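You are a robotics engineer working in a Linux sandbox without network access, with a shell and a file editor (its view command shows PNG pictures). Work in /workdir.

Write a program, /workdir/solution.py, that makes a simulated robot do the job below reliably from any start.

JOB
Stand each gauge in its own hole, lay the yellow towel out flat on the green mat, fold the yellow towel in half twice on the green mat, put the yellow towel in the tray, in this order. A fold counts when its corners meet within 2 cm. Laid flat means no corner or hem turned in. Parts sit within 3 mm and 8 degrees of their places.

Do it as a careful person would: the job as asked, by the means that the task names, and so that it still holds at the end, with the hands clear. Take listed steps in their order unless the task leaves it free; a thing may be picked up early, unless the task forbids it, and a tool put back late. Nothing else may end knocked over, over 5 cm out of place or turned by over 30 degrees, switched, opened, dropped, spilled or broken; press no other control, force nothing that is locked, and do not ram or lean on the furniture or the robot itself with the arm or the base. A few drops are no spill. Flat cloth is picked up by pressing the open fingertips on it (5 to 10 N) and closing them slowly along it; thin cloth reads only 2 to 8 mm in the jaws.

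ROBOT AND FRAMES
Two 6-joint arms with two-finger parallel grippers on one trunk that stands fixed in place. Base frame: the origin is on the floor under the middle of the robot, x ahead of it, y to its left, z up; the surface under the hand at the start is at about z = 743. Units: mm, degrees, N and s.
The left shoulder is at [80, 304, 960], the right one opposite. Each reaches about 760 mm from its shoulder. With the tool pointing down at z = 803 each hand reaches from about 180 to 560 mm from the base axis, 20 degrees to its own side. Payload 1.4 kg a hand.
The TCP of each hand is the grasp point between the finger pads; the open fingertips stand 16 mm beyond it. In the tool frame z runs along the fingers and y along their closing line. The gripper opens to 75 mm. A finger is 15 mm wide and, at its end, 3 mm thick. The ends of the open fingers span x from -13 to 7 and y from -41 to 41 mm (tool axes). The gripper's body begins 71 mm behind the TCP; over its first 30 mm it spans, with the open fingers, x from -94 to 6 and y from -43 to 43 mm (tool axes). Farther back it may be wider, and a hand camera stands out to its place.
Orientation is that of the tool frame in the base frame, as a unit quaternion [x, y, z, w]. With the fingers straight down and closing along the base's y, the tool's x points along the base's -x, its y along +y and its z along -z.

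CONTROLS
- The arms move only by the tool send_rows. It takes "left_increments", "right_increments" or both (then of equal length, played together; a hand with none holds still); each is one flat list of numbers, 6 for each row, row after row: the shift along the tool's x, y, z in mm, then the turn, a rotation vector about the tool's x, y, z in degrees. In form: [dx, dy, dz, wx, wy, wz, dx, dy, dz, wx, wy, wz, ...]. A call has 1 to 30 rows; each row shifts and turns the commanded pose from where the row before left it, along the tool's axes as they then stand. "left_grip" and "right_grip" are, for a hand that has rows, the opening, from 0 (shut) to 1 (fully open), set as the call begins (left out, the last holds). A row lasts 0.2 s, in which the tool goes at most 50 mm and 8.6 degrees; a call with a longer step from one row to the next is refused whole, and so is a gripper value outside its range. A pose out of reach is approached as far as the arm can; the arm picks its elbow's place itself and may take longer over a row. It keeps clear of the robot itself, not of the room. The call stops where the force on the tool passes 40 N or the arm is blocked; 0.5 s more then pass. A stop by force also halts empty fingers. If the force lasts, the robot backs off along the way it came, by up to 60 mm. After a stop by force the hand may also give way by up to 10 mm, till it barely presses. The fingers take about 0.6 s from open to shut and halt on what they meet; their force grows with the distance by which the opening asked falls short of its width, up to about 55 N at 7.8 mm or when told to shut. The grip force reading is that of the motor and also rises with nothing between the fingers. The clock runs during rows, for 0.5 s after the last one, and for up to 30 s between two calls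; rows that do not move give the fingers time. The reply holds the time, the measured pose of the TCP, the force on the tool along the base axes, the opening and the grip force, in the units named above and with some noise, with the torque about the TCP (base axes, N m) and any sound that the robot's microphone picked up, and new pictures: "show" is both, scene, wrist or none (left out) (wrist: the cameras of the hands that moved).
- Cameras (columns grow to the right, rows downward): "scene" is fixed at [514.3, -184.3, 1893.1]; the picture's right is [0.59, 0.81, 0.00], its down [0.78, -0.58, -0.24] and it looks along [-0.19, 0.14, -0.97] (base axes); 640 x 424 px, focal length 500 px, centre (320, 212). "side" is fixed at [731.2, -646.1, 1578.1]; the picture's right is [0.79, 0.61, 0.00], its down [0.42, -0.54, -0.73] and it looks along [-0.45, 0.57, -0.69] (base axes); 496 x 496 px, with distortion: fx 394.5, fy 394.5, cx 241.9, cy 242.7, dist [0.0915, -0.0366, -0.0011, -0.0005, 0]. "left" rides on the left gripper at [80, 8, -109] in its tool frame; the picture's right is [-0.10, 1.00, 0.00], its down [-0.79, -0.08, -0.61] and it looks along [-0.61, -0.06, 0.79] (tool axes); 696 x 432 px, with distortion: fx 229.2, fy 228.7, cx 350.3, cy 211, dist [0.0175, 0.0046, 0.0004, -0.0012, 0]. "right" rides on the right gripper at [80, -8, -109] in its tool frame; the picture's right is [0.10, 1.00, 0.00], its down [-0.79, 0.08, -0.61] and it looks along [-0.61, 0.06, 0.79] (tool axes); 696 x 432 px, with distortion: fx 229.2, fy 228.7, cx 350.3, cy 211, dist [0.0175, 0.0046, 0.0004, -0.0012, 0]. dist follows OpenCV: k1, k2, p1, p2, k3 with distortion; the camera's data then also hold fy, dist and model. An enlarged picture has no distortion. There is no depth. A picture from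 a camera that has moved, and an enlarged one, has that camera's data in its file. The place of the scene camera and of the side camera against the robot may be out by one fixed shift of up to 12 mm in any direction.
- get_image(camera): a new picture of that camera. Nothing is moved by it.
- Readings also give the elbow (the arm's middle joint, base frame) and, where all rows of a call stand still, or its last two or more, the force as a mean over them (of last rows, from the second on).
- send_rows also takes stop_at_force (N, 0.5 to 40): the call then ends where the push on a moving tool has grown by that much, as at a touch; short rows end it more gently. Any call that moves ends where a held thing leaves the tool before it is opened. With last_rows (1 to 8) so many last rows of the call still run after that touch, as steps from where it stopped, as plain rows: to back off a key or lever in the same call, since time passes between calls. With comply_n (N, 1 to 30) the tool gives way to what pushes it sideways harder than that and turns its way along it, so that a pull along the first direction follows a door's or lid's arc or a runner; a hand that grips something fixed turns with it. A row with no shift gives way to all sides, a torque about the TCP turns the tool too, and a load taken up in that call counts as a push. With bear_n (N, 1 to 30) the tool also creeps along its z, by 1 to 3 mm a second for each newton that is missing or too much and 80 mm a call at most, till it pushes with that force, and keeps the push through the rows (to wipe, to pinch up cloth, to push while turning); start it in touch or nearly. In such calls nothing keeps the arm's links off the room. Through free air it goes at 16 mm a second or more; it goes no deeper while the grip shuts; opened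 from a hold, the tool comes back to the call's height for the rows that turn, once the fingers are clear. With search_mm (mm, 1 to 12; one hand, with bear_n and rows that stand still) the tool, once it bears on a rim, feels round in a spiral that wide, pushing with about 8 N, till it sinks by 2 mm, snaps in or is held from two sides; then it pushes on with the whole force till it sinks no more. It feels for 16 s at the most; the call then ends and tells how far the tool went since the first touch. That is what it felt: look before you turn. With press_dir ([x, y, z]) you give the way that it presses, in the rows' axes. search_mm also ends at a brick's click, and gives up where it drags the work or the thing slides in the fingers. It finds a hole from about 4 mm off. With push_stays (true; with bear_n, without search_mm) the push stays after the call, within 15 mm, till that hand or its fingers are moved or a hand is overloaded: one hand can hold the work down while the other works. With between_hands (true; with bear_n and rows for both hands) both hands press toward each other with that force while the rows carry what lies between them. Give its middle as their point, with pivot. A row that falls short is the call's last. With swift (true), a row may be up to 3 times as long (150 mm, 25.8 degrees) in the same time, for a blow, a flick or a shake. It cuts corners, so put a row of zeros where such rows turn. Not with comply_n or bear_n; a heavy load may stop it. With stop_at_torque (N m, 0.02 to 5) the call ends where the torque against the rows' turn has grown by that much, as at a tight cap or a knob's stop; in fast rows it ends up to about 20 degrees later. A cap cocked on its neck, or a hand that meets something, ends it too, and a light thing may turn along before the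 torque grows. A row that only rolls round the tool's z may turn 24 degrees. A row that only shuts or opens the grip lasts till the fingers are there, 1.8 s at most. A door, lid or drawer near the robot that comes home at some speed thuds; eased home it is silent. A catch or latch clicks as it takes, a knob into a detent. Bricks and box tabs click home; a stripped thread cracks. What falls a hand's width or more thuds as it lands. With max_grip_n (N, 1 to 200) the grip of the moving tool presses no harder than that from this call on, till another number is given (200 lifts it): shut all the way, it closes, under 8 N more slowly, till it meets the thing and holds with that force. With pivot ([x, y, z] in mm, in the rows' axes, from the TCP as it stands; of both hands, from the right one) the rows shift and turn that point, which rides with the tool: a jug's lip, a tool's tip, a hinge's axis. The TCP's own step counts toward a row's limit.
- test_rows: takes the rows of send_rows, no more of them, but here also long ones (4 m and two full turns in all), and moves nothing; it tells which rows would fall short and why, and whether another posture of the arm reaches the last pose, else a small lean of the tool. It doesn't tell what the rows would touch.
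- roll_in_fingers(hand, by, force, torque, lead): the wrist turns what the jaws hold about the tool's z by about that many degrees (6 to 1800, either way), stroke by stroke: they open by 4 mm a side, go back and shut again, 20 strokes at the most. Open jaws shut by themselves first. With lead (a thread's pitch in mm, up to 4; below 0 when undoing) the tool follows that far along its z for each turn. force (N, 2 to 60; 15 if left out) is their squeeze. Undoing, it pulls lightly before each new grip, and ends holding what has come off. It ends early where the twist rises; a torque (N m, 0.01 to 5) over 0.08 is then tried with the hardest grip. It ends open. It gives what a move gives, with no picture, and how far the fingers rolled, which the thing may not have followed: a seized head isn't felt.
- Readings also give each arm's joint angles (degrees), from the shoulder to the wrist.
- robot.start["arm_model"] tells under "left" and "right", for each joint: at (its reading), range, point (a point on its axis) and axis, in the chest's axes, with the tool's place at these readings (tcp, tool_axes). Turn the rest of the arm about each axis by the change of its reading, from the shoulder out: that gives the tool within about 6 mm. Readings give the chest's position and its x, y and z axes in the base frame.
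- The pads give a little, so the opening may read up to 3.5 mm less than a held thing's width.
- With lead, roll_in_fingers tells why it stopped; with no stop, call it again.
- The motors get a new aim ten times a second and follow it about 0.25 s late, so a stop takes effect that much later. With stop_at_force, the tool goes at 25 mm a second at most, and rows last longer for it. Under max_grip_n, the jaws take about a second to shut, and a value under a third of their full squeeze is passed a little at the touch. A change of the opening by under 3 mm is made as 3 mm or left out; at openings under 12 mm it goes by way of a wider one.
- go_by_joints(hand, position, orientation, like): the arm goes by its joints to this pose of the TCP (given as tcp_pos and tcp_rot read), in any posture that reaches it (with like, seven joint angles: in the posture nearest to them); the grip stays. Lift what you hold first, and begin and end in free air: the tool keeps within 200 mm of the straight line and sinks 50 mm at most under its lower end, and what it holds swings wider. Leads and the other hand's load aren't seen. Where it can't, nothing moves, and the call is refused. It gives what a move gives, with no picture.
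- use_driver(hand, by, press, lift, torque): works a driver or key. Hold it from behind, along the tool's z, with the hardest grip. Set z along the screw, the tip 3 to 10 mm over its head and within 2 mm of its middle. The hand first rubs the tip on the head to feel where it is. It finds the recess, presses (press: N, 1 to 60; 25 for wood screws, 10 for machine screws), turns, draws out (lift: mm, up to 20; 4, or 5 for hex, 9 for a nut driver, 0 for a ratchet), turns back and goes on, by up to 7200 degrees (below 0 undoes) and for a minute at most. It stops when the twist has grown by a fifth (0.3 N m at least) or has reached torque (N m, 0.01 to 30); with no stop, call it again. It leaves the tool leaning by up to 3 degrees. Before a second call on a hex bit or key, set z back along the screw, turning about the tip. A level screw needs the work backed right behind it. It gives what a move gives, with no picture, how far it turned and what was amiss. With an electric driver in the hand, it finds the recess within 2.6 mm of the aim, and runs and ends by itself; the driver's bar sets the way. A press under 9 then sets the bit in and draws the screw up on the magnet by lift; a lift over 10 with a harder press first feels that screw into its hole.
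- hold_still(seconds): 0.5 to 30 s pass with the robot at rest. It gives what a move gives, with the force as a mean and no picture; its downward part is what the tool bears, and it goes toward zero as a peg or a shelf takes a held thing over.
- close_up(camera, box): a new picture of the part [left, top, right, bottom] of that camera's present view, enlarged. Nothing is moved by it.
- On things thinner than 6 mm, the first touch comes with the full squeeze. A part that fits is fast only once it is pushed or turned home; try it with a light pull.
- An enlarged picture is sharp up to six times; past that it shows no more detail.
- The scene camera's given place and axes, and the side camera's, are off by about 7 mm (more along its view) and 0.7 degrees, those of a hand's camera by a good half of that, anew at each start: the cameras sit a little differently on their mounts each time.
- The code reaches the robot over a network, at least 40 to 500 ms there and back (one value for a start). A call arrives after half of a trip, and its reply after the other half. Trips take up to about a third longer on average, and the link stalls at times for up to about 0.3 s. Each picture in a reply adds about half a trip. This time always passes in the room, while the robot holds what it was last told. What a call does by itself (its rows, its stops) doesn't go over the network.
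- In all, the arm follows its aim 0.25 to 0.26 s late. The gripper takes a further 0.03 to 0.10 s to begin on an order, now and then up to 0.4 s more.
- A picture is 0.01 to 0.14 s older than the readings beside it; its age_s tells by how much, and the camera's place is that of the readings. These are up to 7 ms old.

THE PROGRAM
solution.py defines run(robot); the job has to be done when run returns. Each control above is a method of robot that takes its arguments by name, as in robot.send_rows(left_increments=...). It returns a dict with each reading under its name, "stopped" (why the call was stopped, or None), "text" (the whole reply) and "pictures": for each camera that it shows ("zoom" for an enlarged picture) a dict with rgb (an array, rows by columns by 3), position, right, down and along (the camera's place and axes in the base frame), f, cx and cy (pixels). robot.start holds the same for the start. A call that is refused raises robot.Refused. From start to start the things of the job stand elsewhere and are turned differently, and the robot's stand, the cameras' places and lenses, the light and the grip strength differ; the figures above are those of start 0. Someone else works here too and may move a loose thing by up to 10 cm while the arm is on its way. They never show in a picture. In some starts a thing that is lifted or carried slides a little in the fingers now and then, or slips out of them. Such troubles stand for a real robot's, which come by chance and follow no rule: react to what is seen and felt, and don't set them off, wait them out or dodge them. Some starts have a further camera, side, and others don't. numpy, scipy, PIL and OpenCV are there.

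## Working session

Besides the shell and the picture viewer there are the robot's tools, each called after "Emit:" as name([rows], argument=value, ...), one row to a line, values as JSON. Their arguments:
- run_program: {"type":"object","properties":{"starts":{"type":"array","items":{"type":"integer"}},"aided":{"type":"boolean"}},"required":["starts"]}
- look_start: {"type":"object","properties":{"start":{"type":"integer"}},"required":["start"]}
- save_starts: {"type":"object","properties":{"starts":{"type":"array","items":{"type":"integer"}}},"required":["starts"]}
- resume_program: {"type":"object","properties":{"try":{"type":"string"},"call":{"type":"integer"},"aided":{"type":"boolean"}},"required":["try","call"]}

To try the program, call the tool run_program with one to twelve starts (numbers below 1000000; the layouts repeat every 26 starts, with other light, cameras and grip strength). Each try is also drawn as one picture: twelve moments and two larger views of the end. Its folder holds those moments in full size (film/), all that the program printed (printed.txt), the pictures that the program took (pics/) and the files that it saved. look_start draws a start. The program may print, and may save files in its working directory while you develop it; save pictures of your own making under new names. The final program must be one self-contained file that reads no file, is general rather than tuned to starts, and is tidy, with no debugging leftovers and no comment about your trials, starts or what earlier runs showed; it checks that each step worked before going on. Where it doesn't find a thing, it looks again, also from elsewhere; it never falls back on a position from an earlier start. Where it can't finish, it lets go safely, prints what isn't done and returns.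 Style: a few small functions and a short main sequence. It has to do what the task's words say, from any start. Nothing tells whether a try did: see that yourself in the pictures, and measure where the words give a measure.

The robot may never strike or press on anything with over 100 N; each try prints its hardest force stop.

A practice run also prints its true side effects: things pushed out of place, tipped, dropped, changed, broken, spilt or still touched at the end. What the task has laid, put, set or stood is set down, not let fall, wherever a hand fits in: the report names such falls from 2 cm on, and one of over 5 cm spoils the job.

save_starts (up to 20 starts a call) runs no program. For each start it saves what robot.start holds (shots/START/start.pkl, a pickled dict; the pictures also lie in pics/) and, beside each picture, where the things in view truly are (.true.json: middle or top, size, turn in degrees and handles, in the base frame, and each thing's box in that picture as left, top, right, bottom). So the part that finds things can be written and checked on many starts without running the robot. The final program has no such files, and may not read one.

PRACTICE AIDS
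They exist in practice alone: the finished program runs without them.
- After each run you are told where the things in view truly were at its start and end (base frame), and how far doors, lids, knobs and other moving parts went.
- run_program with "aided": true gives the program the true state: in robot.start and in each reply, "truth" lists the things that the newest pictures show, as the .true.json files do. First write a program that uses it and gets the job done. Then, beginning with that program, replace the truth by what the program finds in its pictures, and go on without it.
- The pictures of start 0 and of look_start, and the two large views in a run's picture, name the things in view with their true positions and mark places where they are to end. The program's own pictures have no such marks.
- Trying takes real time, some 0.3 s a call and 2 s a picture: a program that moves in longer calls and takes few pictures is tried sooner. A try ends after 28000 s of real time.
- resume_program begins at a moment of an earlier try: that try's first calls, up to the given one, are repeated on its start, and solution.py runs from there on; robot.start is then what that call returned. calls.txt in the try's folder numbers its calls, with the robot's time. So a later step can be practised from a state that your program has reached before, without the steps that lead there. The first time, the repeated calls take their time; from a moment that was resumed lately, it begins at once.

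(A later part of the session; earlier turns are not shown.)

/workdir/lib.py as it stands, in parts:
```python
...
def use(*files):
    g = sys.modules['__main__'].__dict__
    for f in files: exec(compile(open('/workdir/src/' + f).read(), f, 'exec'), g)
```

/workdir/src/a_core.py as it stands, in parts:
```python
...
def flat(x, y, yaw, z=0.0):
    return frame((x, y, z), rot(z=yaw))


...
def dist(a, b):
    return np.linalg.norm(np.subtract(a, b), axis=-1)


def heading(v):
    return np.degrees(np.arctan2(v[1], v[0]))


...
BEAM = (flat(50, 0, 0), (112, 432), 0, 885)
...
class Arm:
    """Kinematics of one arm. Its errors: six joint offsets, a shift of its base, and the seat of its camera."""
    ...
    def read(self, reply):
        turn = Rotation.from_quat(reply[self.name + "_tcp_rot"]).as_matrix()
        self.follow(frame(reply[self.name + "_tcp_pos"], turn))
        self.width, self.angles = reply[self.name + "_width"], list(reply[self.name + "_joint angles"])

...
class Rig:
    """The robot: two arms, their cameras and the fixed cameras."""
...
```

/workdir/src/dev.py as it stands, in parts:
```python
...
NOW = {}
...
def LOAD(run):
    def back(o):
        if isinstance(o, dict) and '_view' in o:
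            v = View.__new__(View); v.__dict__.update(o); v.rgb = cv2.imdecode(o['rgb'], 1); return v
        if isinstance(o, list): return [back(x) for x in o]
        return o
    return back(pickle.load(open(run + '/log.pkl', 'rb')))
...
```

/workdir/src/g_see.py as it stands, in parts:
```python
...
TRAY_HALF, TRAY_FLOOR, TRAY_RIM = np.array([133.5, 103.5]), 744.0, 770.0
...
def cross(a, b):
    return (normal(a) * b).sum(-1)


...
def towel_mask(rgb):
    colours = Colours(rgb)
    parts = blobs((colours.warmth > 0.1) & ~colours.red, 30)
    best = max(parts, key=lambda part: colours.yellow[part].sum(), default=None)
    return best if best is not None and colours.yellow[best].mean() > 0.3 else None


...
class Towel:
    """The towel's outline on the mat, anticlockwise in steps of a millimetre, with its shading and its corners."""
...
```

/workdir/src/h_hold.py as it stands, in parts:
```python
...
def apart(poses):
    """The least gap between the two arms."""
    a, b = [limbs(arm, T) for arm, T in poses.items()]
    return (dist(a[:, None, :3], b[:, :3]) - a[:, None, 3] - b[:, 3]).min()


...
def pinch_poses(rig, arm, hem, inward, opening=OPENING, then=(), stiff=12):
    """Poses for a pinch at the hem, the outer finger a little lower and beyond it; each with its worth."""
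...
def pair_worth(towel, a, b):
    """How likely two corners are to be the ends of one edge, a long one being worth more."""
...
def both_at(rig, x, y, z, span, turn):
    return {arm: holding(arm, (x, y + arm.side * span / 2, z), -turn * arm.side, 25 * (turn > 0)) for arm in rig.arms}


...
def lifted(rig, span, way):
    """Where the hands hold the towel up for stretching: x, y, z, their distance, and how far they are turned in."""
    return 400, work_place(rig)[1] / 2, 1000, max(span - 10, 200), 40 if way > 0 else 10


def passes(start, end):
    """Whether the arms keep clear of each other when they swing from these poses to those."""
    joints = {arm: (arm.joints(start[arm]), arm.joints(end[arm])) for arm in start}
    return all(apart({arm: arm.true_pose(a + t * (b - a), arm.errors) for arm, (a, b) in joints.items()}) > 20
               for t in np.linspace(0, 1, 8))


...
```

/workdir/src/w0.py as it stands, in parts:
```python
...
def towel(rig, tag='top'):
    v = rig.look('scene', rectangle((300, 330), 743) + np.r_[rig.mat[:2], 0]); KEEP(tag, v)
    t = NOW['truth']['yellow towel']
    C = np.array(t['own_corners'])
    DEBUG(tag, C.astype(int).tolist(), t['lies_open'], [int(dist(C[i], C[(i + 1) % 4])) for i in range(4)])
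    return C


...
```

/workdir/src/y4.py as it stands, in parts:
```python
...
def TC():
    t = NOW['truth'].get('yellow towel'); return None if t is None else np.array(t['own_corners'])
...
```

```bash
cd /workdir; cat > off.py <<'E'
from lib import *
use('a_core.py','b_calib.py','c_plan.py','d_see.py','e_gauges.py','g_see.py','h_hold.py','dev.py','y0.py','y4.py')
def OUT(*a): pass
def rig_of(s):
    rig=pickle.load(open('/workdir/state/%d.pkl'%s,'rb'))
    R=Rig.__new__(Rig)
    def arm(d): a=Arm.__new__(Arm); a.__dict__.update(d); return a
    R.__dict__.update(rig['rest']); R.left,R.right=R.arms=[arm(d) for d in rig['arms']]
    R.things=[BEAM,(flat(R.mat[0]-85,R.mat[1]-385,0),TRAY_HALF,2,TRAY_RIM)]
    return R
def towels(run):
    for tag,t,th,T in LOAD('/workdir/runs/'+run):
        if tag=='towel':
            NOW['truth']=T; yield t,Towel('scene',th[0],towel_mask(th[0].rgb))
E
cat > t53.py <<'E'
exec(open('off.py').read())
rig=rig_of(0); t,towel=list(towels('048_start0'))[1]
print(TC())
poses = {(arm, c): pinch_poses(rig, arm, c.at, c.inward) for arm in rig.arms for c in towel.corners}
for c in towel.corners: print(c.at,round(c.worth,1),[[(round(float(w),1),int(heading(-T[:,0])),way) for w,T,way in sorted(poses[a,c],key=first)[::-1][:3]] for a in rig.arms])
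for a,b in permutations(towel.corners,2):
    if 330<dist(a.at,b.at)<420 and poses[rig.left,a] and poses[rig.right,b]:
        span=dist(a.at,b.at)-50; way = -1 if span > 270 and cross(b.at - a.at, towel.middle - a.at) > 0 else 1
        print(a.at,b.at,pair_worth(towel,a,b),way,max((round(apart({rig.left:A,rig.right:B})),passes({rig.left:A,rig.right:B},both_at(rig,*lifted(rig,span,way)))) for (_,A,_),(_,B,_) in product(poses[rig.left,a],poses[rig.right,b])))
E
python3 t53.py
```

```text
[[ 319.  185.  765.]
 [ 515.  112.  754.]
 [ 381. -239.  744.]
 [ 393. -128.  744.]]
[ 257.4 -169.9] 1.9 [[(5.0, -43, -1), (3.8, -58, -1), (2.5, -73, -1)], [(6.0, -43, -1), (5.0, 136, 1), (4.8, -58, -1)]]
[ 644.6 -102. ] -3.6 [[], [(2.0, 58, -1), (1.2, 43, -1), (0.0, 28, -1)]]
[643.8 103.5] -5.9 [[(1.5, -61, 1), (1.2, -46, 1), (0.0, -31, 1)], []]
[248.8 104. ] 1.2 [[(6.0, 45, 1), (4.8, 60, 1), (4.5, -134, -1)], [(6.0, 45, 1), (4.8, 60, 1), (3.5, 75, 1)]]
[ 257.4 -169.9] [ 644.6 -102. ] 6.346146843937145 -1 (-40, False)
[643.8 103.5] [248.8 104. ] 5.161253888028127 -1 (-33, False)
```

```bash
cd /workdir; ls; ls src; wc -l src/*.py; cat bt.sh; cat src/z8.py; cat src/y4.py; cat src/y0.py; cat src/dev.py
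```

```text
__pycache__
around.pkl
bl.pkl
bt.sh
build.sh
cal.pkl
cam.py
kin.py
last.py
lays.py
lib.py
mont.py
mv.py
mv2.py
off.py
pics
poses.pkl
res.sh
runs
shots
show.py
show2.py
solution.py
src
src_ctx3
start0
state
t1.py
t10.py
t11.py
t12.py
t13.py
t14.py
t15.py
t16.py
t17.py
t18.py
t19.py
t2.py
t20.py
t21.py
t22.py
t23.py
t24.py
t25.py
t26.py
t27.py
t28.py
t29.py
t3.py
t30.py
t31.py
t32.py
t33.py
t34.py
t35.py
t36.py
t4.py
t40.py
t41.py
t42.py
t43.py
t44.py
t5.py
t50.py
t51.py
t52.py
t53.py
t6.py
t7.py
t8.py
t9.py
tab.py
v
vs.py
a_core.py
b_calib.py
c_plan.py
d_see.py
dev.py
e_gauges.py
f_towel.py
g_see.py
h_hold.py
w0.py
w1.py
w2.py
w3.py
w4.py
w5.py
x1.py
x2.py
x3.py
x4.py
x5.py
x6.py
y0.py
y1.py
y2.py
y3.py
y4.py
z1.py
z2.py
z3.py
z4.py
z5.py
z6.py
z7.py
z8.py
   448 src/a_core.py
   132 src/b_calib.py
     7 src/c_plan.py
   173 src/d_see.py
    73 src/dev.py
   452 src/e_gauges.py
   288 src/f_towel.py
   162 src/g_see.py
   432 src/h_hold.py
    87 src/w0.py
    16 src/w1.py
    29 src/w2.py
    80 src/w3.py
    72 src/w4.py
    40 src/w5.py
    25 src/x1.py
    56 src/x2.py
    18 src/x3.py
    55 src/x4.py
    31 src/x5.py
     7 src/x6.py
    25 src/y0.py
    59 src/y1.py
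   104 src/y2.py
    21 src/y3.py
    30 src/y4.py
    32 src/z1.py
    14 src/z2.py
     6 src/z3.py
    15 src/z4.py
     8 src/z5.py
    11 src/z6.py
     6 src/z7.py
    11 src/z8.py
  3025 total
#!/bin/bash
./build.sh a_core.py b_calib.py c_plan.py d_see.py e_gauges.py g_see.py h_hold.py dev.py y0.py y4.py $1

LAYS, PAIR_LEAST = 7, 1.5
LOW, LEAN, TAUT, INBOARD, DEEP, ASIDE = 12, 20, 2, 16, 60, 10
EXTRA = {1: 12, 2: 8}
def main(robot):
    global INBOARD
    INBOARD = (18, 38)[START() % 2]
    rig = RIG(robot); rig.things = [BEAM]
    tray = see_tray(rig); rig.things.append((tray, TRAY_HALF, 2, TRAY_RIM))
    towel = lay_flat(rig)
    put_in_tray(rig, *fold_twice(rig, towel))


class Moved(Failed):
    pass
def TC():
    t = NOW['truth'].get('yellow towel'); return None if t is None else np.array(t['own_corners'])
def TRUE_TOWEL(towel):
    C = TC()
    if C is None: return OUT('TOWEL', towel.open)
    OUT('TOWEL', towel.open, NOW['truth']['yellow towel']['lies_open'], C.astype(int).tolist(), [int(dist(C[i], C[(i + 1) % 4])) for i in range(4)])
def TRUE_CORNER(T):
    C = TC()
    if C is None: return ''
    d = dist(C[:, :2], apply(T, TIP)[:2]); return 'c%d:%.0f' % (d.argmin(), d.min())
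def TRUTH(rig, tag):
    if TC() is not None: rig.look('scene'); OUT(' ' + tag, TC().astype(int).tolist())
def SHEET(sheet):
    C = TC(); more = ''
    if C is not None:
        near = [C[dist(C[:, :2], c).argmin()] for c in sheet.corners]
        more = 'true in %s z %s' % (np.array([int((c - n[:2]) @ o) for c, n, o in zip(sheet.corners, near, sheet.outward)]), np.array([int(n[2] - 744) for n in near]))
    OUT(' sheet', sheet.middle.astype(int), int(sheet.yaw), 'short', sheet.short.astype(int), 'blunt', sheet.blunt.astype(int), 'off', int(sheet.off.min()), int(sheet.off.max()), more)
def MEET():
    C = TC()
    if C is None: return ''
    return {'%d%d' % (i, j): (int(dist(C[i], C[j])), (C[i] - C[j]).astype(int).tolist()) for i in range(4) for j in range(i) if dist(C[i], C[j]) < 100}
def tipview(rig, arm, tag='tip', r=45):
    KEEP(tag, '%.1f' % arm.width, rig.look(arm.name, apply(arm.pose, np.array([[0, -r, 16], [0, r, 16], [0, 0, -25]]))))
def side_look(rig, p, hang):
    KEEP('hang', rig.look('side' if 'side' in rig.fixed else 'scene', np.array([np.r_[p + d, z] for d in ((-150, -150), (150, 150)) for z in (743, 743 + hang)])))


NAMES = dict(zip('sixteen twenty twenty-four twenty-eight thirty-two thirty-six forty'.split(), range(16, 41, 4)))
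def tg(size): return ([t for n, t in NOW['truth'].items() if 'gauge' in n and NAMES[n.split()[0]] == size] + [None])[0]
def truth_block():
    b = NOW['truth']['oak block']
    return flat(*b['centre'][:2], b['yaw'], 770)
def OUT(*a):
    print('[%s]' % NOW.get('t'), *[round(float(x), 2) if isinstance(x, (float, np.floating)) else x for x in a], file=open('out.txt', 'a'))
def tfoot(s):
    t = tg(s); return np.r_[t['centre'][:2], t['centre'][2] - 31]
def TRUE_BLOCK(B):
    if 'oak block' not in NOW['truth']: return ''
    T = truth_block(); return 'err %s %.1f' % (B[:3, 3] - T[:3, 3], wrap(heading(B[:, 0]) - heading(T[:, 0])))
def TRUE_GAUGE(size, G):
    if not tg(size): return ''
    return 'err %s tilt %s' % (apply(G, 31 * UP) - tg(size)['centre'], tg(size)['tilt'])
def TRUE_BOTH(size, B, G, arm):
    ax = rot(z=90 - heading(arm.pose[:, 1])); s = 'foot %s lean %s' % (ax @ (G[:3, 3] - apply(B, np.r_[HOLES[size], 0])), np.degrees(ax @ G[:3, 2])[:2])
    if not tg(size): return s
    tr = np.array(tg(size)['centre']) - apply(truth_block(), np.r_[HOLES[size], 0]) - G[:3, 2] * 31
    return s + ' true %s tilt %s' % (ax @ tr, tg(size)['tilt'])
def TRUE_DEPTH(size):
    return 801 - tg(size)['centre'][2] if tg(size) else ''
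BACK = 3; ROUNDS = 7


import pickle, time
np.set_printoptions(precision=1, suppress=True, linewidth=200)
LOG = []
NOW = {}
def DEBUG(*a):
    print('[%s]' % NOW.get('t'), *[round(float(x), 2) if isinstance(x, (float, np.floating)) else x for x in a], flush=True)
class Spy:
    def __init__(s, robot):
        s.r = robot; s.start = robot.start; s.Refused = robot.Refused; s.n = 0; s.t0 = time.time()
        NOW['truth'] = {t['name']: t for t in robot.start.get('truth') or []}
    def __getattr__(s, name):
        def f(**k):
            r = getattr(s.r, name)(**k); s.n += 1
            if 'time' in r: NOW['reply'] = r
            NOW['t'] = '%d %.0fs' % (s.n, NOW.get('reply', {}).get('time', 0))
            NOW['truth'].update({t['name']: t for t in r.get('truth') or []})
            if r.get('stopped'): DEBUG('STOPPED', r['stopped'])
            for key in r:
                if 'sound' in key or 'heard' in key: DEBUG('NOTE', key, r[key])
            return r
        return f
def KEEP(tag, *things):
    LOG.append((tag, NOW.get('t'), things, dict(NOW.get('truth', {}))))
def DUMP():
    def plain(o):
        if isinstance(o, View):
            d = dict(o.__dict__); d['rgb'] = cv2.imencode('.jpg', o.rgb, [cv2.IMWRITE_JPEG_QUALITY, 97, cv2.IMWRITE_JPEG_SAMPLING_FACTOR, cv2.IMWRITE_JPEG_SAMPLING_FACTOR_444])[1]; d['_view'] = 1; return d
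        if isinstance(o, (tuple, list)): return [plain(x) for x in o]
        return o
    pickle.dump(plain(LOG), open('log.pkl', 'wb')); pickle.dump(MOVES, open('moves.pkl', 'wb'))
def LOAD(run):
    def back(o):
        if isinstance(o, dict) and '_view' in o:
            v = View.__new__(View); v.__dict__.update(o); v.rgb = cv2.imdecode(o['rgb'], 1); return v
        if isinstance(o, list): return [back(x) for x in o]
        return o
    return back(pickle.load(open(run + '/log.pkl', 'rb')))
def run(robot):
    spy = Spy(robot)
    try: main(spy)
    except Exception as e:
        import traceback; print('CRASH', repr(e)[:150], [(f.name, f.lineno) for f in traceback.extract_tb(e.__traceback__)][-3:])
    finally:
        DUMP(); print('real', round(time.time() - spy.t0), 'cpu', round(time.process_time()))
def START():
    import os, re
    return int(re.search(r'start(\d+)', os.getcwd()).group(1))
def RIG(robot):
    """a calibrated rig, from the saved state when resuming"""
    import os
    f = '/workdir/state/%d.pkl' % START()
    if robot.start['time'] > 0.5 and os.path.exists(f):
        rig = pickle.load(open(f, 'rb'))
        R = Rig.__new__(Rig); R.robot = robot
        def view(d): v = View.__new__(View); v.__dict__.update(d); return v
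        def arm(d): a = Arm.__new__(Arm); a.__dict__.update(d); a.read(robot.start); a.command = None; a.load = 0.0; a.sag = a.sag * 0; return a
        R.__dict__.update(rig['rest']); R.plain = {k: view(d) for k, d in rig['plain'].items()}
        R.left, R.right = R.arms = [arm(d) for d in rig['arms']]
        return R
    if robot.start['time'] > 0.5:
        now = robot.start; robot.start = pickle.load(open('/workdir/shots/%d/start.pkl' % START(), 'rb'))
        R = Rig(robot); [a.read(now) for a in R.arms]
    else: R = Rig(robot)
    calibrate(R); SAVE(R)
    return R
def SAVE(R):
    rest = {k: v for k, v in R.__dict__.items() if k not in ('robot', 'left', 'right', 'arms', 'plain')}
    pickle.dump(dict(rest=rest, plain={k: v.__dict__ for k, v in R.plain.items()}, arms=[a.__dict__ for a in R.arms]), open('/workdir/state/%d.pkl' % START(), 'wb'))
MOVES = []
def DEBUG_MOVE(arm, path, rest, pressing):
    if rest and not pressing: MOVES.append((arm.name, np.array(path), arm.q, arm.usual.copy(), (arm.forward(arm.q) - arm.forward(path[-1]))[:3, 3], arm.command, arm.run.copy()))
```

```bash
cd /workdir; cat src/a_core.py
```

```text
from itertools import permutations, product

import cv2
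import numpy as np
from scipy import ndimage
from scipy.optimize import least_squares, linear_sum_assignment
from scipy.spatial.transform import Rotation

TABLE_Z, MAT_Z, MAT_HALF = 740.0, 743.0, 260.0
UP = np.array([0.0, 0.0, 1.0])


class Failed(Exception):
    """A step could not be done."""


# ---------------------------------------------------------------- geometry

def rot(x=0.0, y=0.0, z=0.0):
    return cv2.Rodrigues(np.radians([x, y, z]).astype(float))[0]


def rotvec(R):
    """Rotation vector in degrees, exact for tiny turns too."""
    v = np.array([R[2, 1] - R[1, 2], R[0, 2] - R[2, 0], R[1, 0] - R[0, 1]]) / 2
    if np.trace(R) > 2.99:
        return np.degrees(v * (1 + v @ v / 6))
    return np.degrees(cv2.Rodrigues(R)[0].ravel())


def frame(p=(0, 0, 0), R=None):
    T = np.eye(4)
    T[:3, 3] = p
    T[:3, :3] = np.eye(3) if R is None else R
    return T


def twist(x):
    return frame(x[:3], rot(*x[3:6]))


def flat(x, y, yaw, z=0.0):
    return frame((x, y, z), rot(z=yaw))


def inv(T):
    return frame(-T[:3, :3].T @ T[:3, 3], T[:3, :3].T)


def apply(T, points):
    return np.asarray(points, float) @ T[:3, :3].T + T[:3, 3]


def shifted(T, by):
    return frame(T[:3, 3] + by, T[:3, :3])


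def blend(A, B, t):
    turn = rot(*(t * rotvec(A[:3, :3].T @ B[:3, :3])))
    return frame(A[:3, 3] + t * (B[:3, 3] - A[:3, 3]), A[:3, :3] @ turn)


def unit(v):
    return v / (np.linalg.norm(v, axis=-1, keepdims=True) + 1e-12)


def dist(a, b):
    return np.linalg.norm(np.subtract(a, b), axis=-1)


def heading(v):
    return np.degrees(np.arctan2(v[1], v[0]))


def toward(angle):
    return np.array([np.cos(np.radians(angle)), np.sin(np.radians(angle))])


def wrap(angle):
    return (angle + 180) % 360 - 180


def tool(p, yaw=0.0, tilt=0.0):
    """Tool pose with level jaws, the fingers leaning by tilt from straight down toward yaw."""
    return frame(p, rot(z=yaw) @ rot(y=-tilt) @ np.diag([-1.0, 1.0, -1.0]))


# ---------------------------------------------------------------- cameras

class View:
    """A picture with the pose of its camera."""

    def __init__(self, pic):
        self.rgb = pic["rgb"]
        u, _, vt = np.linalg.svd(np.array([pic["right"], pic["down"], pic["along"]]).T)
        self.pose = self.read = frame(pic["position"], u @ vt)
        self.f = pic["f"]
        self.K = np.array([[self.f, 0, pic["cx"]], [0, pic.get("fy", self.f), pic["cy"]], [0, 0, 1.0]])
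        self.dist = np.array(pic.get("dist", np.zeros(5)), float)

    @property
    def eye(self):
        return self.pose[:3, 3]

    def pixels(self, points, pose=None):
        p = apply(inv(self.pose if pose is None else pose), points)
        x, y = p[..., 0] / np.maximum(p[..., 2], 1), p[..., 1] / np.maximum(p[..., 2], 1)
        k1, k2, p1, p2, k3 = self.dist
        r = np.minimum(x * x + y * y, 6.0)
        g = 1 + r * (k1 + r * (k2 + r * k3))
        u, v = x * g + 2 * p1 * x * y + p2 * (r + 2 * x * x), y * g + p1 * (r + 2 * y * y) + 2 * p2 * x * y
        return np.stack([self.f * u + self.K[0, 2] - 0.5, self.K[1, 1] * v + self.K[1, 2] - 0.5], -1)

    def rays(self, pixels):
        """Unit rays in the camera's own axes."""
        n = cv2.undistortPoints(np.asarray(pixels, float).reshape(-1, 1, 2) + 0.5, self.K, self.dist).reshape(-1, 2)
        return unit(np.c_[n, np.ones(len(n))])

    def on_level(self, pixels, z):
        d = self.rays(pixels) @ self.pose[:3, :3].T
        return self.eye + d * ((z - self.eye[2]) / np.minimum(d[:, 2], -1e-3))[:, None]

    def shows(self, pixels, margin=0):
        size = np.array(self.rgb.shape[1::-1])
        return ((pixels >= margin) & (pixels <= size - 1 - margin)).all(-1)

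    def from_above(self, image, centre, half, z, step):
        """The image laid onto a level plane: columns along x, rows along y."""
        g = np.arange(-half, half, step)
        x, y = np.meshgrid(g + centre[0], g + centre[1])
        m = self.pixels(np.dstack([x, y, np.full_like(x, z)])).astype(np.float32)
        return cv2.remap(image, m[..., 0], m[..., 1], cv2.INTER_LINEAR)


def sample(image, pixels):
    return ndimage.map_coordinates(image, [pixels[..., 1], pixels[..., 0]], order=1, mode="nearest")


class Colours:
    """Masks of the things' colours in a picture."""

    def __init__(self, rgb, blur=0.8):
        r, g, b = cv2.GaussianBlur(rgb.astype(np.float32), (0, 0), blur).transpose(2, 0, 1)
        self.light = (r + g + b) / 3
        total = r + g + b + 15
        self.greenness, self.warmth = (g - (r + b) / 2) / total, (r - b) / total
        self.redness, self.yellowness = (r - g) / total, (g - b) / total
        self.green = (self.greenness > 0.04) & (self.redness < -0.04)
        self.red = (self.redness > 0.22) & (self.yellowness < 0.08)
        self.yellow = (self.yellowness > 0.15) & (self.redness > 0)
        self.oak = (self.warmth > 0.06) & (self.yellowness > 0.015) & (self.redness > 0) & ~self.red & ~self.yellow


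def blobs(mask, least):
    """The connected parts of a mask, the largest first."""
    _, labels, stats, _ = cv2.connectedComponentsWithStats(mask.astype(np.uint8))
    order = 1 + np.argsort(-stats[1:, cv2.CC_STAT_AREA])
    return [labels == i for i in order if stats[i, cv2.CC_STAT_AREA] >= least]


def outline(mask):
    contours, _ = cv2.findContours(mask.astype(np.uint8), cv2.RETR_EXTERNAL, cv2.CHAIN_APPROX_NONE)
    return max(contours, key=cv2.contourArea)[:, 0].astype(float)


def find_edges(field, pixels, normals, reach):
    """Where the field falls most steeply along each normal: the pixels, and by how much it falls."""
    s = np.arange(-reach - 1, reach + 1.01, 0.25)
    values = sample(field, pixels[:, None] + s[:, None] * normals[:, None])
    fall = values[:, :-8] - values[:, 8:]
    near = np.abs(np.arange(fall.shape[1]) - fall.argmax(1)[:, None]) < 7
    weight = np.clip(fall - 0.6 * fall.max(1, keepdims=True), 0, None) * near
    return pixels + normals * (weight @ s[4:-4] / (weight.sum(1) + 1e-9))[:, None], fall.max(1)


# ---------------------------------------------------------------- arms

SHOULDER_OUT, UPPER_ARM, FOREARM, WRIST_DROP, ELBOW_STRAIGHT = 20.0, 264.0, 252.3, 74.0, 13.76
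WRIST_IN_TOOL = np.array([-44.0, 0.0, -166.3])
JOINT_LOW = np.array([-140.0, -80.0, 29.0, -86.0, -86.0, -116.0])
JOINT_HIGH = np.array([140.0, 115.0, 170.0, 86.0, 86.0, 116.0])
PLAY = np.array([0.165, 0, 0, 0, 0, 0])  # degrees by which a joint trails its motor
SOFTNESS = np.array([0.72, 0.72, 0.72, 5.7, 5.7, 5.7])  # degrees for each N m
BEAM = (flat(50, 0, 0), (112, 432), 0, 885)
# Balls (x, y, z, radius) in the tool frame that cover the fingers, the gripper's body, the wrist and the camera.
HAND = np.array([(x, side * y, z, r) for side in (1, -1) for x, y, z, r in (
    (3, 14, 12, 5), (-9, 14, 12, 5), (-5, 16, -5, 11), (-10, 20, -35, 16), (-15, 30, -75, 22), (-65, 25, -90, 30))]
    + [(-44, 0, -130, 40), (-44, 0, -166, 45), (30, 4, -109, 10), (55, 6, -109, 8), (80, 8, -109, 17)], float)


def clearance(T, things, balls=HAND):
    """The least gap between the hand and the things, each an upright rounded box: (place, half size, radius, top)."""
    centres, gaps = apply(T, balls[:, :3]), []
    for place, half, radius, top in things:
        out = np.linalg.norm(np.maximum(np.abs(apply(inv(place), centres)[:, :2]) - half, 0), axis=1) - radius
        gaps.append(np.hypot(np.maximum(out, 0), np.maximum(centres[:, 2] - top, 0)))
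    return (np.array(gaps) - balls[:, 3]).min()


class Arm:
    """Kinematics of one arm. Its errors: six joint offsets, a shift of its base, and the seat of its camera."""

    def __init__(self, name, start):
        self.name = name
        self.side = 1 if name == "left" else -1
        points = np.add(start["arm_model"][name]["point"], start["chest position"])
        self.base = np.r_[points[0, :2], points[1, 2]]
        self.errors, self.command, self.held, self.load, self.sag = np.zeros(15), None, None, 0.0, np.zeros(6)
        self.usual, self.lately, self.run, self.q = np.zeros((2, 6)), np.zeros((2, 6)), np.zeros(6), np.zeros(6)
        self.read(start)
        self.mount = inv(self.forward(self.motors)) @ View(start["pictures"][name]).read

    def read(self, reply):
        turn = Rotation.from_quat(reply[self.name + "_tcp_rot"]).as_matrix()
        self.follow(frame(reply[self.name + "_tcp_pos"], turn))
        self.width, self.angles = reply[self.name + "_width"], list(reply[self.name + "_joint angles"])

    def follow(self, T):
        """Takes in the tool's pose as the motors tell it."""
        self.motors = self.solve(T)
        self.q = np.clip(self.q, self.motors - PLAY, self.motors + PLAY)

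    def forward(self, q):
        a, b, c = np.radians([q[1], q[1] + q[2] - ELBOW_STRAIGHT, q[1] + q[2] + q[3] - 180])
        out = SHOULDER_OUT + UPPER_ARM * np.sin(a) + FOREARM * np.sin(b) - WRIST_DROP * np.sin(c)
        up = UPPER_ARM * np.cos(a) + FOREARM * np.cos(b) - WRIST_DROP * np.cos(c)
        R = rot(z=q[0]) @ rot(y=np.degrees(c)) @ rot(x=q[4]) @ rot(z=q[5]) @ np.diag([-1.0, 1.0, -1.0])
        return frame(self.base + np.r_[out * toward(q[0]), up] - R @ WRIST_IN_TOOL, R)

    def solve(self, T):
        wrist = apply(T, WRIST_IN_TOOL) - self.base
        M = rot(z=-heading(wrist)) @ T[:3, :3] @ np.diag([-1.0, 1.0, -1.0])
        pitch = np.arctan2(M[0, 2], M[2, 2])
        out = np.hypot(*wrist[:2]) - SHOULDER_OUT + WRIST_DROP * np.sin(pitch)
        up = wrist[2] + WRIST_DROP * np.cos(pitch)
        cosine = (out ** 2 + up ** 2 - UPPER_ARM ** 2 - FOREARM ** 2) / (2 * UPPER_ARM * FOREARM)
        bend = np.arccos(np.clip(cosine, -1, 1))
        lift = np.arctan2(out, up) - np.arctan2(FOREARM * np.sin(bend), UPPER_ARM + FOREARM * np.cos(bend))
        q = np.degrees([0, lift, bend, pitch - lift - bend, -np.arcsin(np.clip(M[1, 2], -1, 1)),
                        np.arctan2(M[1, 0], M[1, 1])])
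        return q + [heading(wrist), 0, ELBOW_STRAIGHT - 100 * max(cosine - 1, 0), 180 - ELBOW_STRAIGHT, 0, 0]

    def true_pose(self, q, errors):
        return shifted(self.forward(q + errors[:6]), errors[6:9])

    def true_camera(self, q, errors):
        return self.true_pose(q, errors) @ self.mount @ twist(errors[9:])

    @property
    def pose(self):
        return self.true_pose(self.q, self.errors)

    @property
    def at(self):
        return self.pose[:3, 3]

    def joints(self, T):
        return self.solve(shifted(T, -self.errors[6:9])) - self.errors[:6]

    def margin(self, *poses):
        """Degrees left to the nearest joint limit."""
        q = np.array([self.joints(T) for T in poses])
        return min((q - JOINT_LOW).min(), (JOINT_HIGH - q).min())

    def upright(self, p, yaw, least=0):
        """The pose at p with the least tilt that the arm takes with ease."""
        poses = [tool(p, yaw, tilt) for tilt in range(least, 95, 5)]
        return max(poses, key=lambda T: min(self.margin(T), 4))

    def bearing(self, p):
        return heading(np.subtract(p[:2], self.base[:2]))

    def lead(self, q, way):
        """Degrees by which each joint's aim has to lie ahead of it to move it that way (1 or -1)."""
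        out = dist(apply(self.forward(q), WRIST_IN_TOOL)[:2], self.base[:2]) / 500
        friction = np.array([0.42, 0.1 + 1.8 * out, 0.95, 1.25, 1.15, 0.8])
        return way * (friction + PLAY) - [0, 0.25, 0.2, 0.15, 0, 0] + np.where(way > 0, *(self.usual + self.lately))

    def aims(self, path):
        """Joint aims that make the joints follow the path in spite of their friction and the load."""
        aims, last, lead = [self.command], self.q, np.clip(self.command - self.sag - self.q, -4, 4)
        for q in np.clip(path, JOINT_LOW, JOINT_HIGH):
            way, share = np.where(q > last, 1, -1), np.minimum(np.abs(q - last) / 0.1, 1)
            self.lately = self.lately * np.exp(-np.abs(q - last) / 3)
            self.run = np.where(way * self.run > 0, self.run, self.run * (1 - share)) + q - last
            lead = lead + share * (self.lead(q, way) - lead)
            levers = np.degrees([self.forward(q + turn)[2, 3] - self.forward(q)[2, 3] for turn in np.eye(6)]) / 1000
            self.sag = SOFTNESS * levers * self.load
            aims.append(q + lead + self.sag)
            last = q
        self.command, self.q = aims[-1], last - self.run
        return aims

    def learn(self, before):
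        """After a free move, the joints that moved show how much lead they take."""
        way = np.where(self.run > 0, 1, -1)
        more = np.clip(self.command - self.sag - self.q - self.lead(self.q, way), -0.8, 0.8)
        sure = ((np.abs(self.q - before) > 0.15) | (more * way > 0)) & (np.abs(self.run) > 0.1)
        sure = np.array([way > 0, way < 0]) & sure
        self.lately = self.lately + sure * more
        lasting = 0.15 * sure * self.lately
        self.usual, self.lately = self.usual + lasting, self.lately - lasting


def steps_between(A, B, mm, degrees):
    return max(dist(A[:3, 3], B[:3, 3]) / mm, np.linalg.norm(rotvec(A[:3, :3].T @ B[:3, :3])) / degrees)


def eased(path):
    """The path from its second point on, slowing down at the end."""
    return path[1:-1] + [path[-1] + share * (path[-2] - path[-1]) for share in (0.4, 0.1, 0)]


def row(A, B):
    step = inv(A) @ B
    return [float(v) for v in np.r_[step[:3, 3], rotvec(step[:3, :3])]]


class Rig:
    """The robot: two arms, their cameras and the fixed cameras."""

    def __init__(self, robot):
        self.robot = robot
        self.left, self.right = self.arms = [Arm(name, robot.start) for name in ("left", "right")]
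        self.plain = {name: View(pic) for name, pic in robot.start["pictures"].items()}
        self.fixed = {name: view.read for name, view in self.plain.items() if name in ("scene", "side")}
        self.mat = None

    def call(self, control, **arguments):
        reply = getattr(self.robot, control)(**arguments)
        for arm in self.arms:
            arm.read(reply)
        return reply

    def camera(self, name):
        arm = self.left if name == "left" else self.right
        return self.fixed[name] if name in self.fixed else arm.true_camera(arm.q, arm.errors)

    def look(self, camera, around=None, margin=8):
        """A picture; with points given, enlarged to the part that shows them."""
        if around is None:
            view = View(self.robot.get_image(camera=camera)["pictures"][camera])
        else:
            pixels = self.plain[camera].pixels(around, self.camera(camera))
            size = np.array(self.plain[camera].rgb.shape[1::-1])
            middle = np.clip((pixels.min(0) + pixels.max(0)) / 2, 0, size)
            half = np.maximum((pixels.max(0) - pixels.min(0)) / 2 + margin, size / 12)
            box = np.r_[np.maximum(middle - half, 0), np.minimum(middle + half, size)]
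            view = View(self.robot.close_up(camera=camera, box=[int(v) for v in box])["pictures"]["zoom"])
        for arm in self.arms:
            if arm.name == camera:
                arm.follow(view.read @ inv(arm.mount))
                view.q = arm.q
        view.pose = self.camera(camera)
        return view

    def take_command(self, arm):
        """Aims the arm at where it stands, so that the pose which the rows start from is known."""
        T, arm.command = arm.forward(arm.q + arm.sag), arm.q + arm.sag
        try:
            self.call("go_by_joints", hand=arm.name, position=T[:3, 3].tolist(), like=arm.angles,
                      orientation=Rotation.from_matrix(T[:3, :3]).as_quat().tolist())
        except self.robot.Refused as e:
            DEBUG('refused', e)

    def play(self, paths, grips=None, rest=2, pressing=False, **options):
        """Runs joint paths of equal length, one point a row."""
        for arm in paths:
            if arm.command is None:
                self.take_command(arm)
        if rest:
            paths = {arm: eased([arm.q] + path) for arm, path in paths.items()}
        before = {arm: arm.q for arm in paths}
        aims = {arm: arm.aims(path) for arm, path in paths.items()}
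        rows = {arm: [] for arm in paths}
        for k in range(len(next(iter(paths.values())))):
            ends = {arm: (arm.forward(q[k]), arm.forward(q[k + 1])) for arm, q in aims.items()}
            n = 1 + int(max(steps_between(A, B, 49, 8.4) for A, B in ends.values()))
            for arm, (A, B) in ends.items():
                rows[arm] += [row(blend(A, B, i / n), blend(A, B, (i + 1) / n)) for i in range(n)]
        for arm in paths:
            rows[arm] += [[0.0] * 6] * rest
        for arm, width in (grips or {}).items():
            options[arm.name + "_grip"] = float(np.clip(width / 75, 0, 1))
        for k in range(0, len(next(iter(rows.values()))), 30):
            part = {arm.name + "_increments": sum(r[k:k + 30], []) for arm, r in rows.items()}
            stopped = self.call("send_rows", **part, **options)["stopped"]
            if stopped:
                for arm in paths:
                    arm.command = None
                raise Failed(stopped)
        for arm, path in paths.items():
            DEBUG_MOVE(arm, paths[arm], rest, pressing)
        off = {arm: np.abs(arm.q - np.clip(path[-1], JOINT_LOW, JOINT_HIGH)).max() for arm, path in paths.items()}
        if max(off.values()) > 15:
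            DEBUG('held back', off.values())
            for arm in paths:
                arm.command = None
            raise Failed("an arm was held back")
        for arm in paths if rest and not pressing else ():
            if off[arm] < 2.5:
                arm.learn(before[arm])
            else:
                OUT('astray', arm.name, paths[arm][-1], arm.q - paths[arm][-1])
                arm.command = None

    def move(self, routes, speed=200.0, wiggle=0.0, **options):
        """Takes each hand straight from pose to pose of its route, all in step, swaying sideways by wiggle mm."""
        paths, last = {arm: [] for arm in routes}, {arm: arm.pose for arm in routes}
        for k in range(len(next(iter(routes.values())))):
            n = 1 + int(max(steps_between(last[arm], r[k], speed / 5, speed / 28) for arm, r in routes.items()))
            for arm, route in routes.items():
                paths[arm] += [arm.joints(blend(last[arm], route[k], (i + 1) / n)) for i in range(n)]
                last[arm] = route[k]
        for arm, path in paths.items():
            for k, q in enumerate(path[:-1]):
                q[0] += (-1) ** (k // 2) * np.degrees(wiggle / dist(arm.at[:2], arm.base[:2]))
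        self.play(paths, **options)

    def swing(self, goals, degrees=7.0, **options):
        """Takes the hands to their goals by turning each joint evenly, without dipping or nearing the robot's beam."""
        turns = {arm: arm.joints(T) - arm.q for arm, T in goals.items()}
        shares = np.linspace(0, 1, 2 + int(np.abs(list(turns.values())).max() / degrees))[1:]
        paths = {arm: [] for arm in goals}
        for arm, goal in goals.items():
            gap = min(30, clearance(arm.pose, [BEAM]), clearance(goal, [BEAM]))
            for t in shares:
                T = arm.true_pose(arm.q + t * turns[arm], arm.errors)
                dip = (1 - t) * arm.at[2] + t * goal[2, 3] - T[2, 3]
                lifts = [shifted(T, (max(dip, 0) + lift) * UP) for lift in range(0, 100, 10)]
                paths[arm].append(arm.joints(next((T for T in lifts if clearance(T, [BEAM]) > gap - 1), lifts[-1])))
        self.play(paths, **options)

    def settle(self, goals, within=1.5, tries=3):
        """Takes out what is left of the hands' errors after a move."""
        for _ in range(tries):
            off = {arm: [T] for arm, T in goals.items() if steps_between(arm.pose, T, within, within * 0.7) > 1}
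            if off:
                self.move(off, 60, rest=1)

    def grip(self, widths, rows=4, **options):
        """Sets the jaws while the hands stand still."""
        still = {arm.name + "_increments": [0.0] * 6 * rows for arm in widths}
        grips = {arm.name + "_grip": float(np.clip(w / 75, 0, 1)) for arm, w in widths.items() if w is not None}
        reply = self.call("send_rows", **still, **grips, **options)
        for arm in widths if reply["stopped"] else ():
            arm.command, arm.load, arm.sag = None, 0.0, np.zeros(6)
        return reply
```

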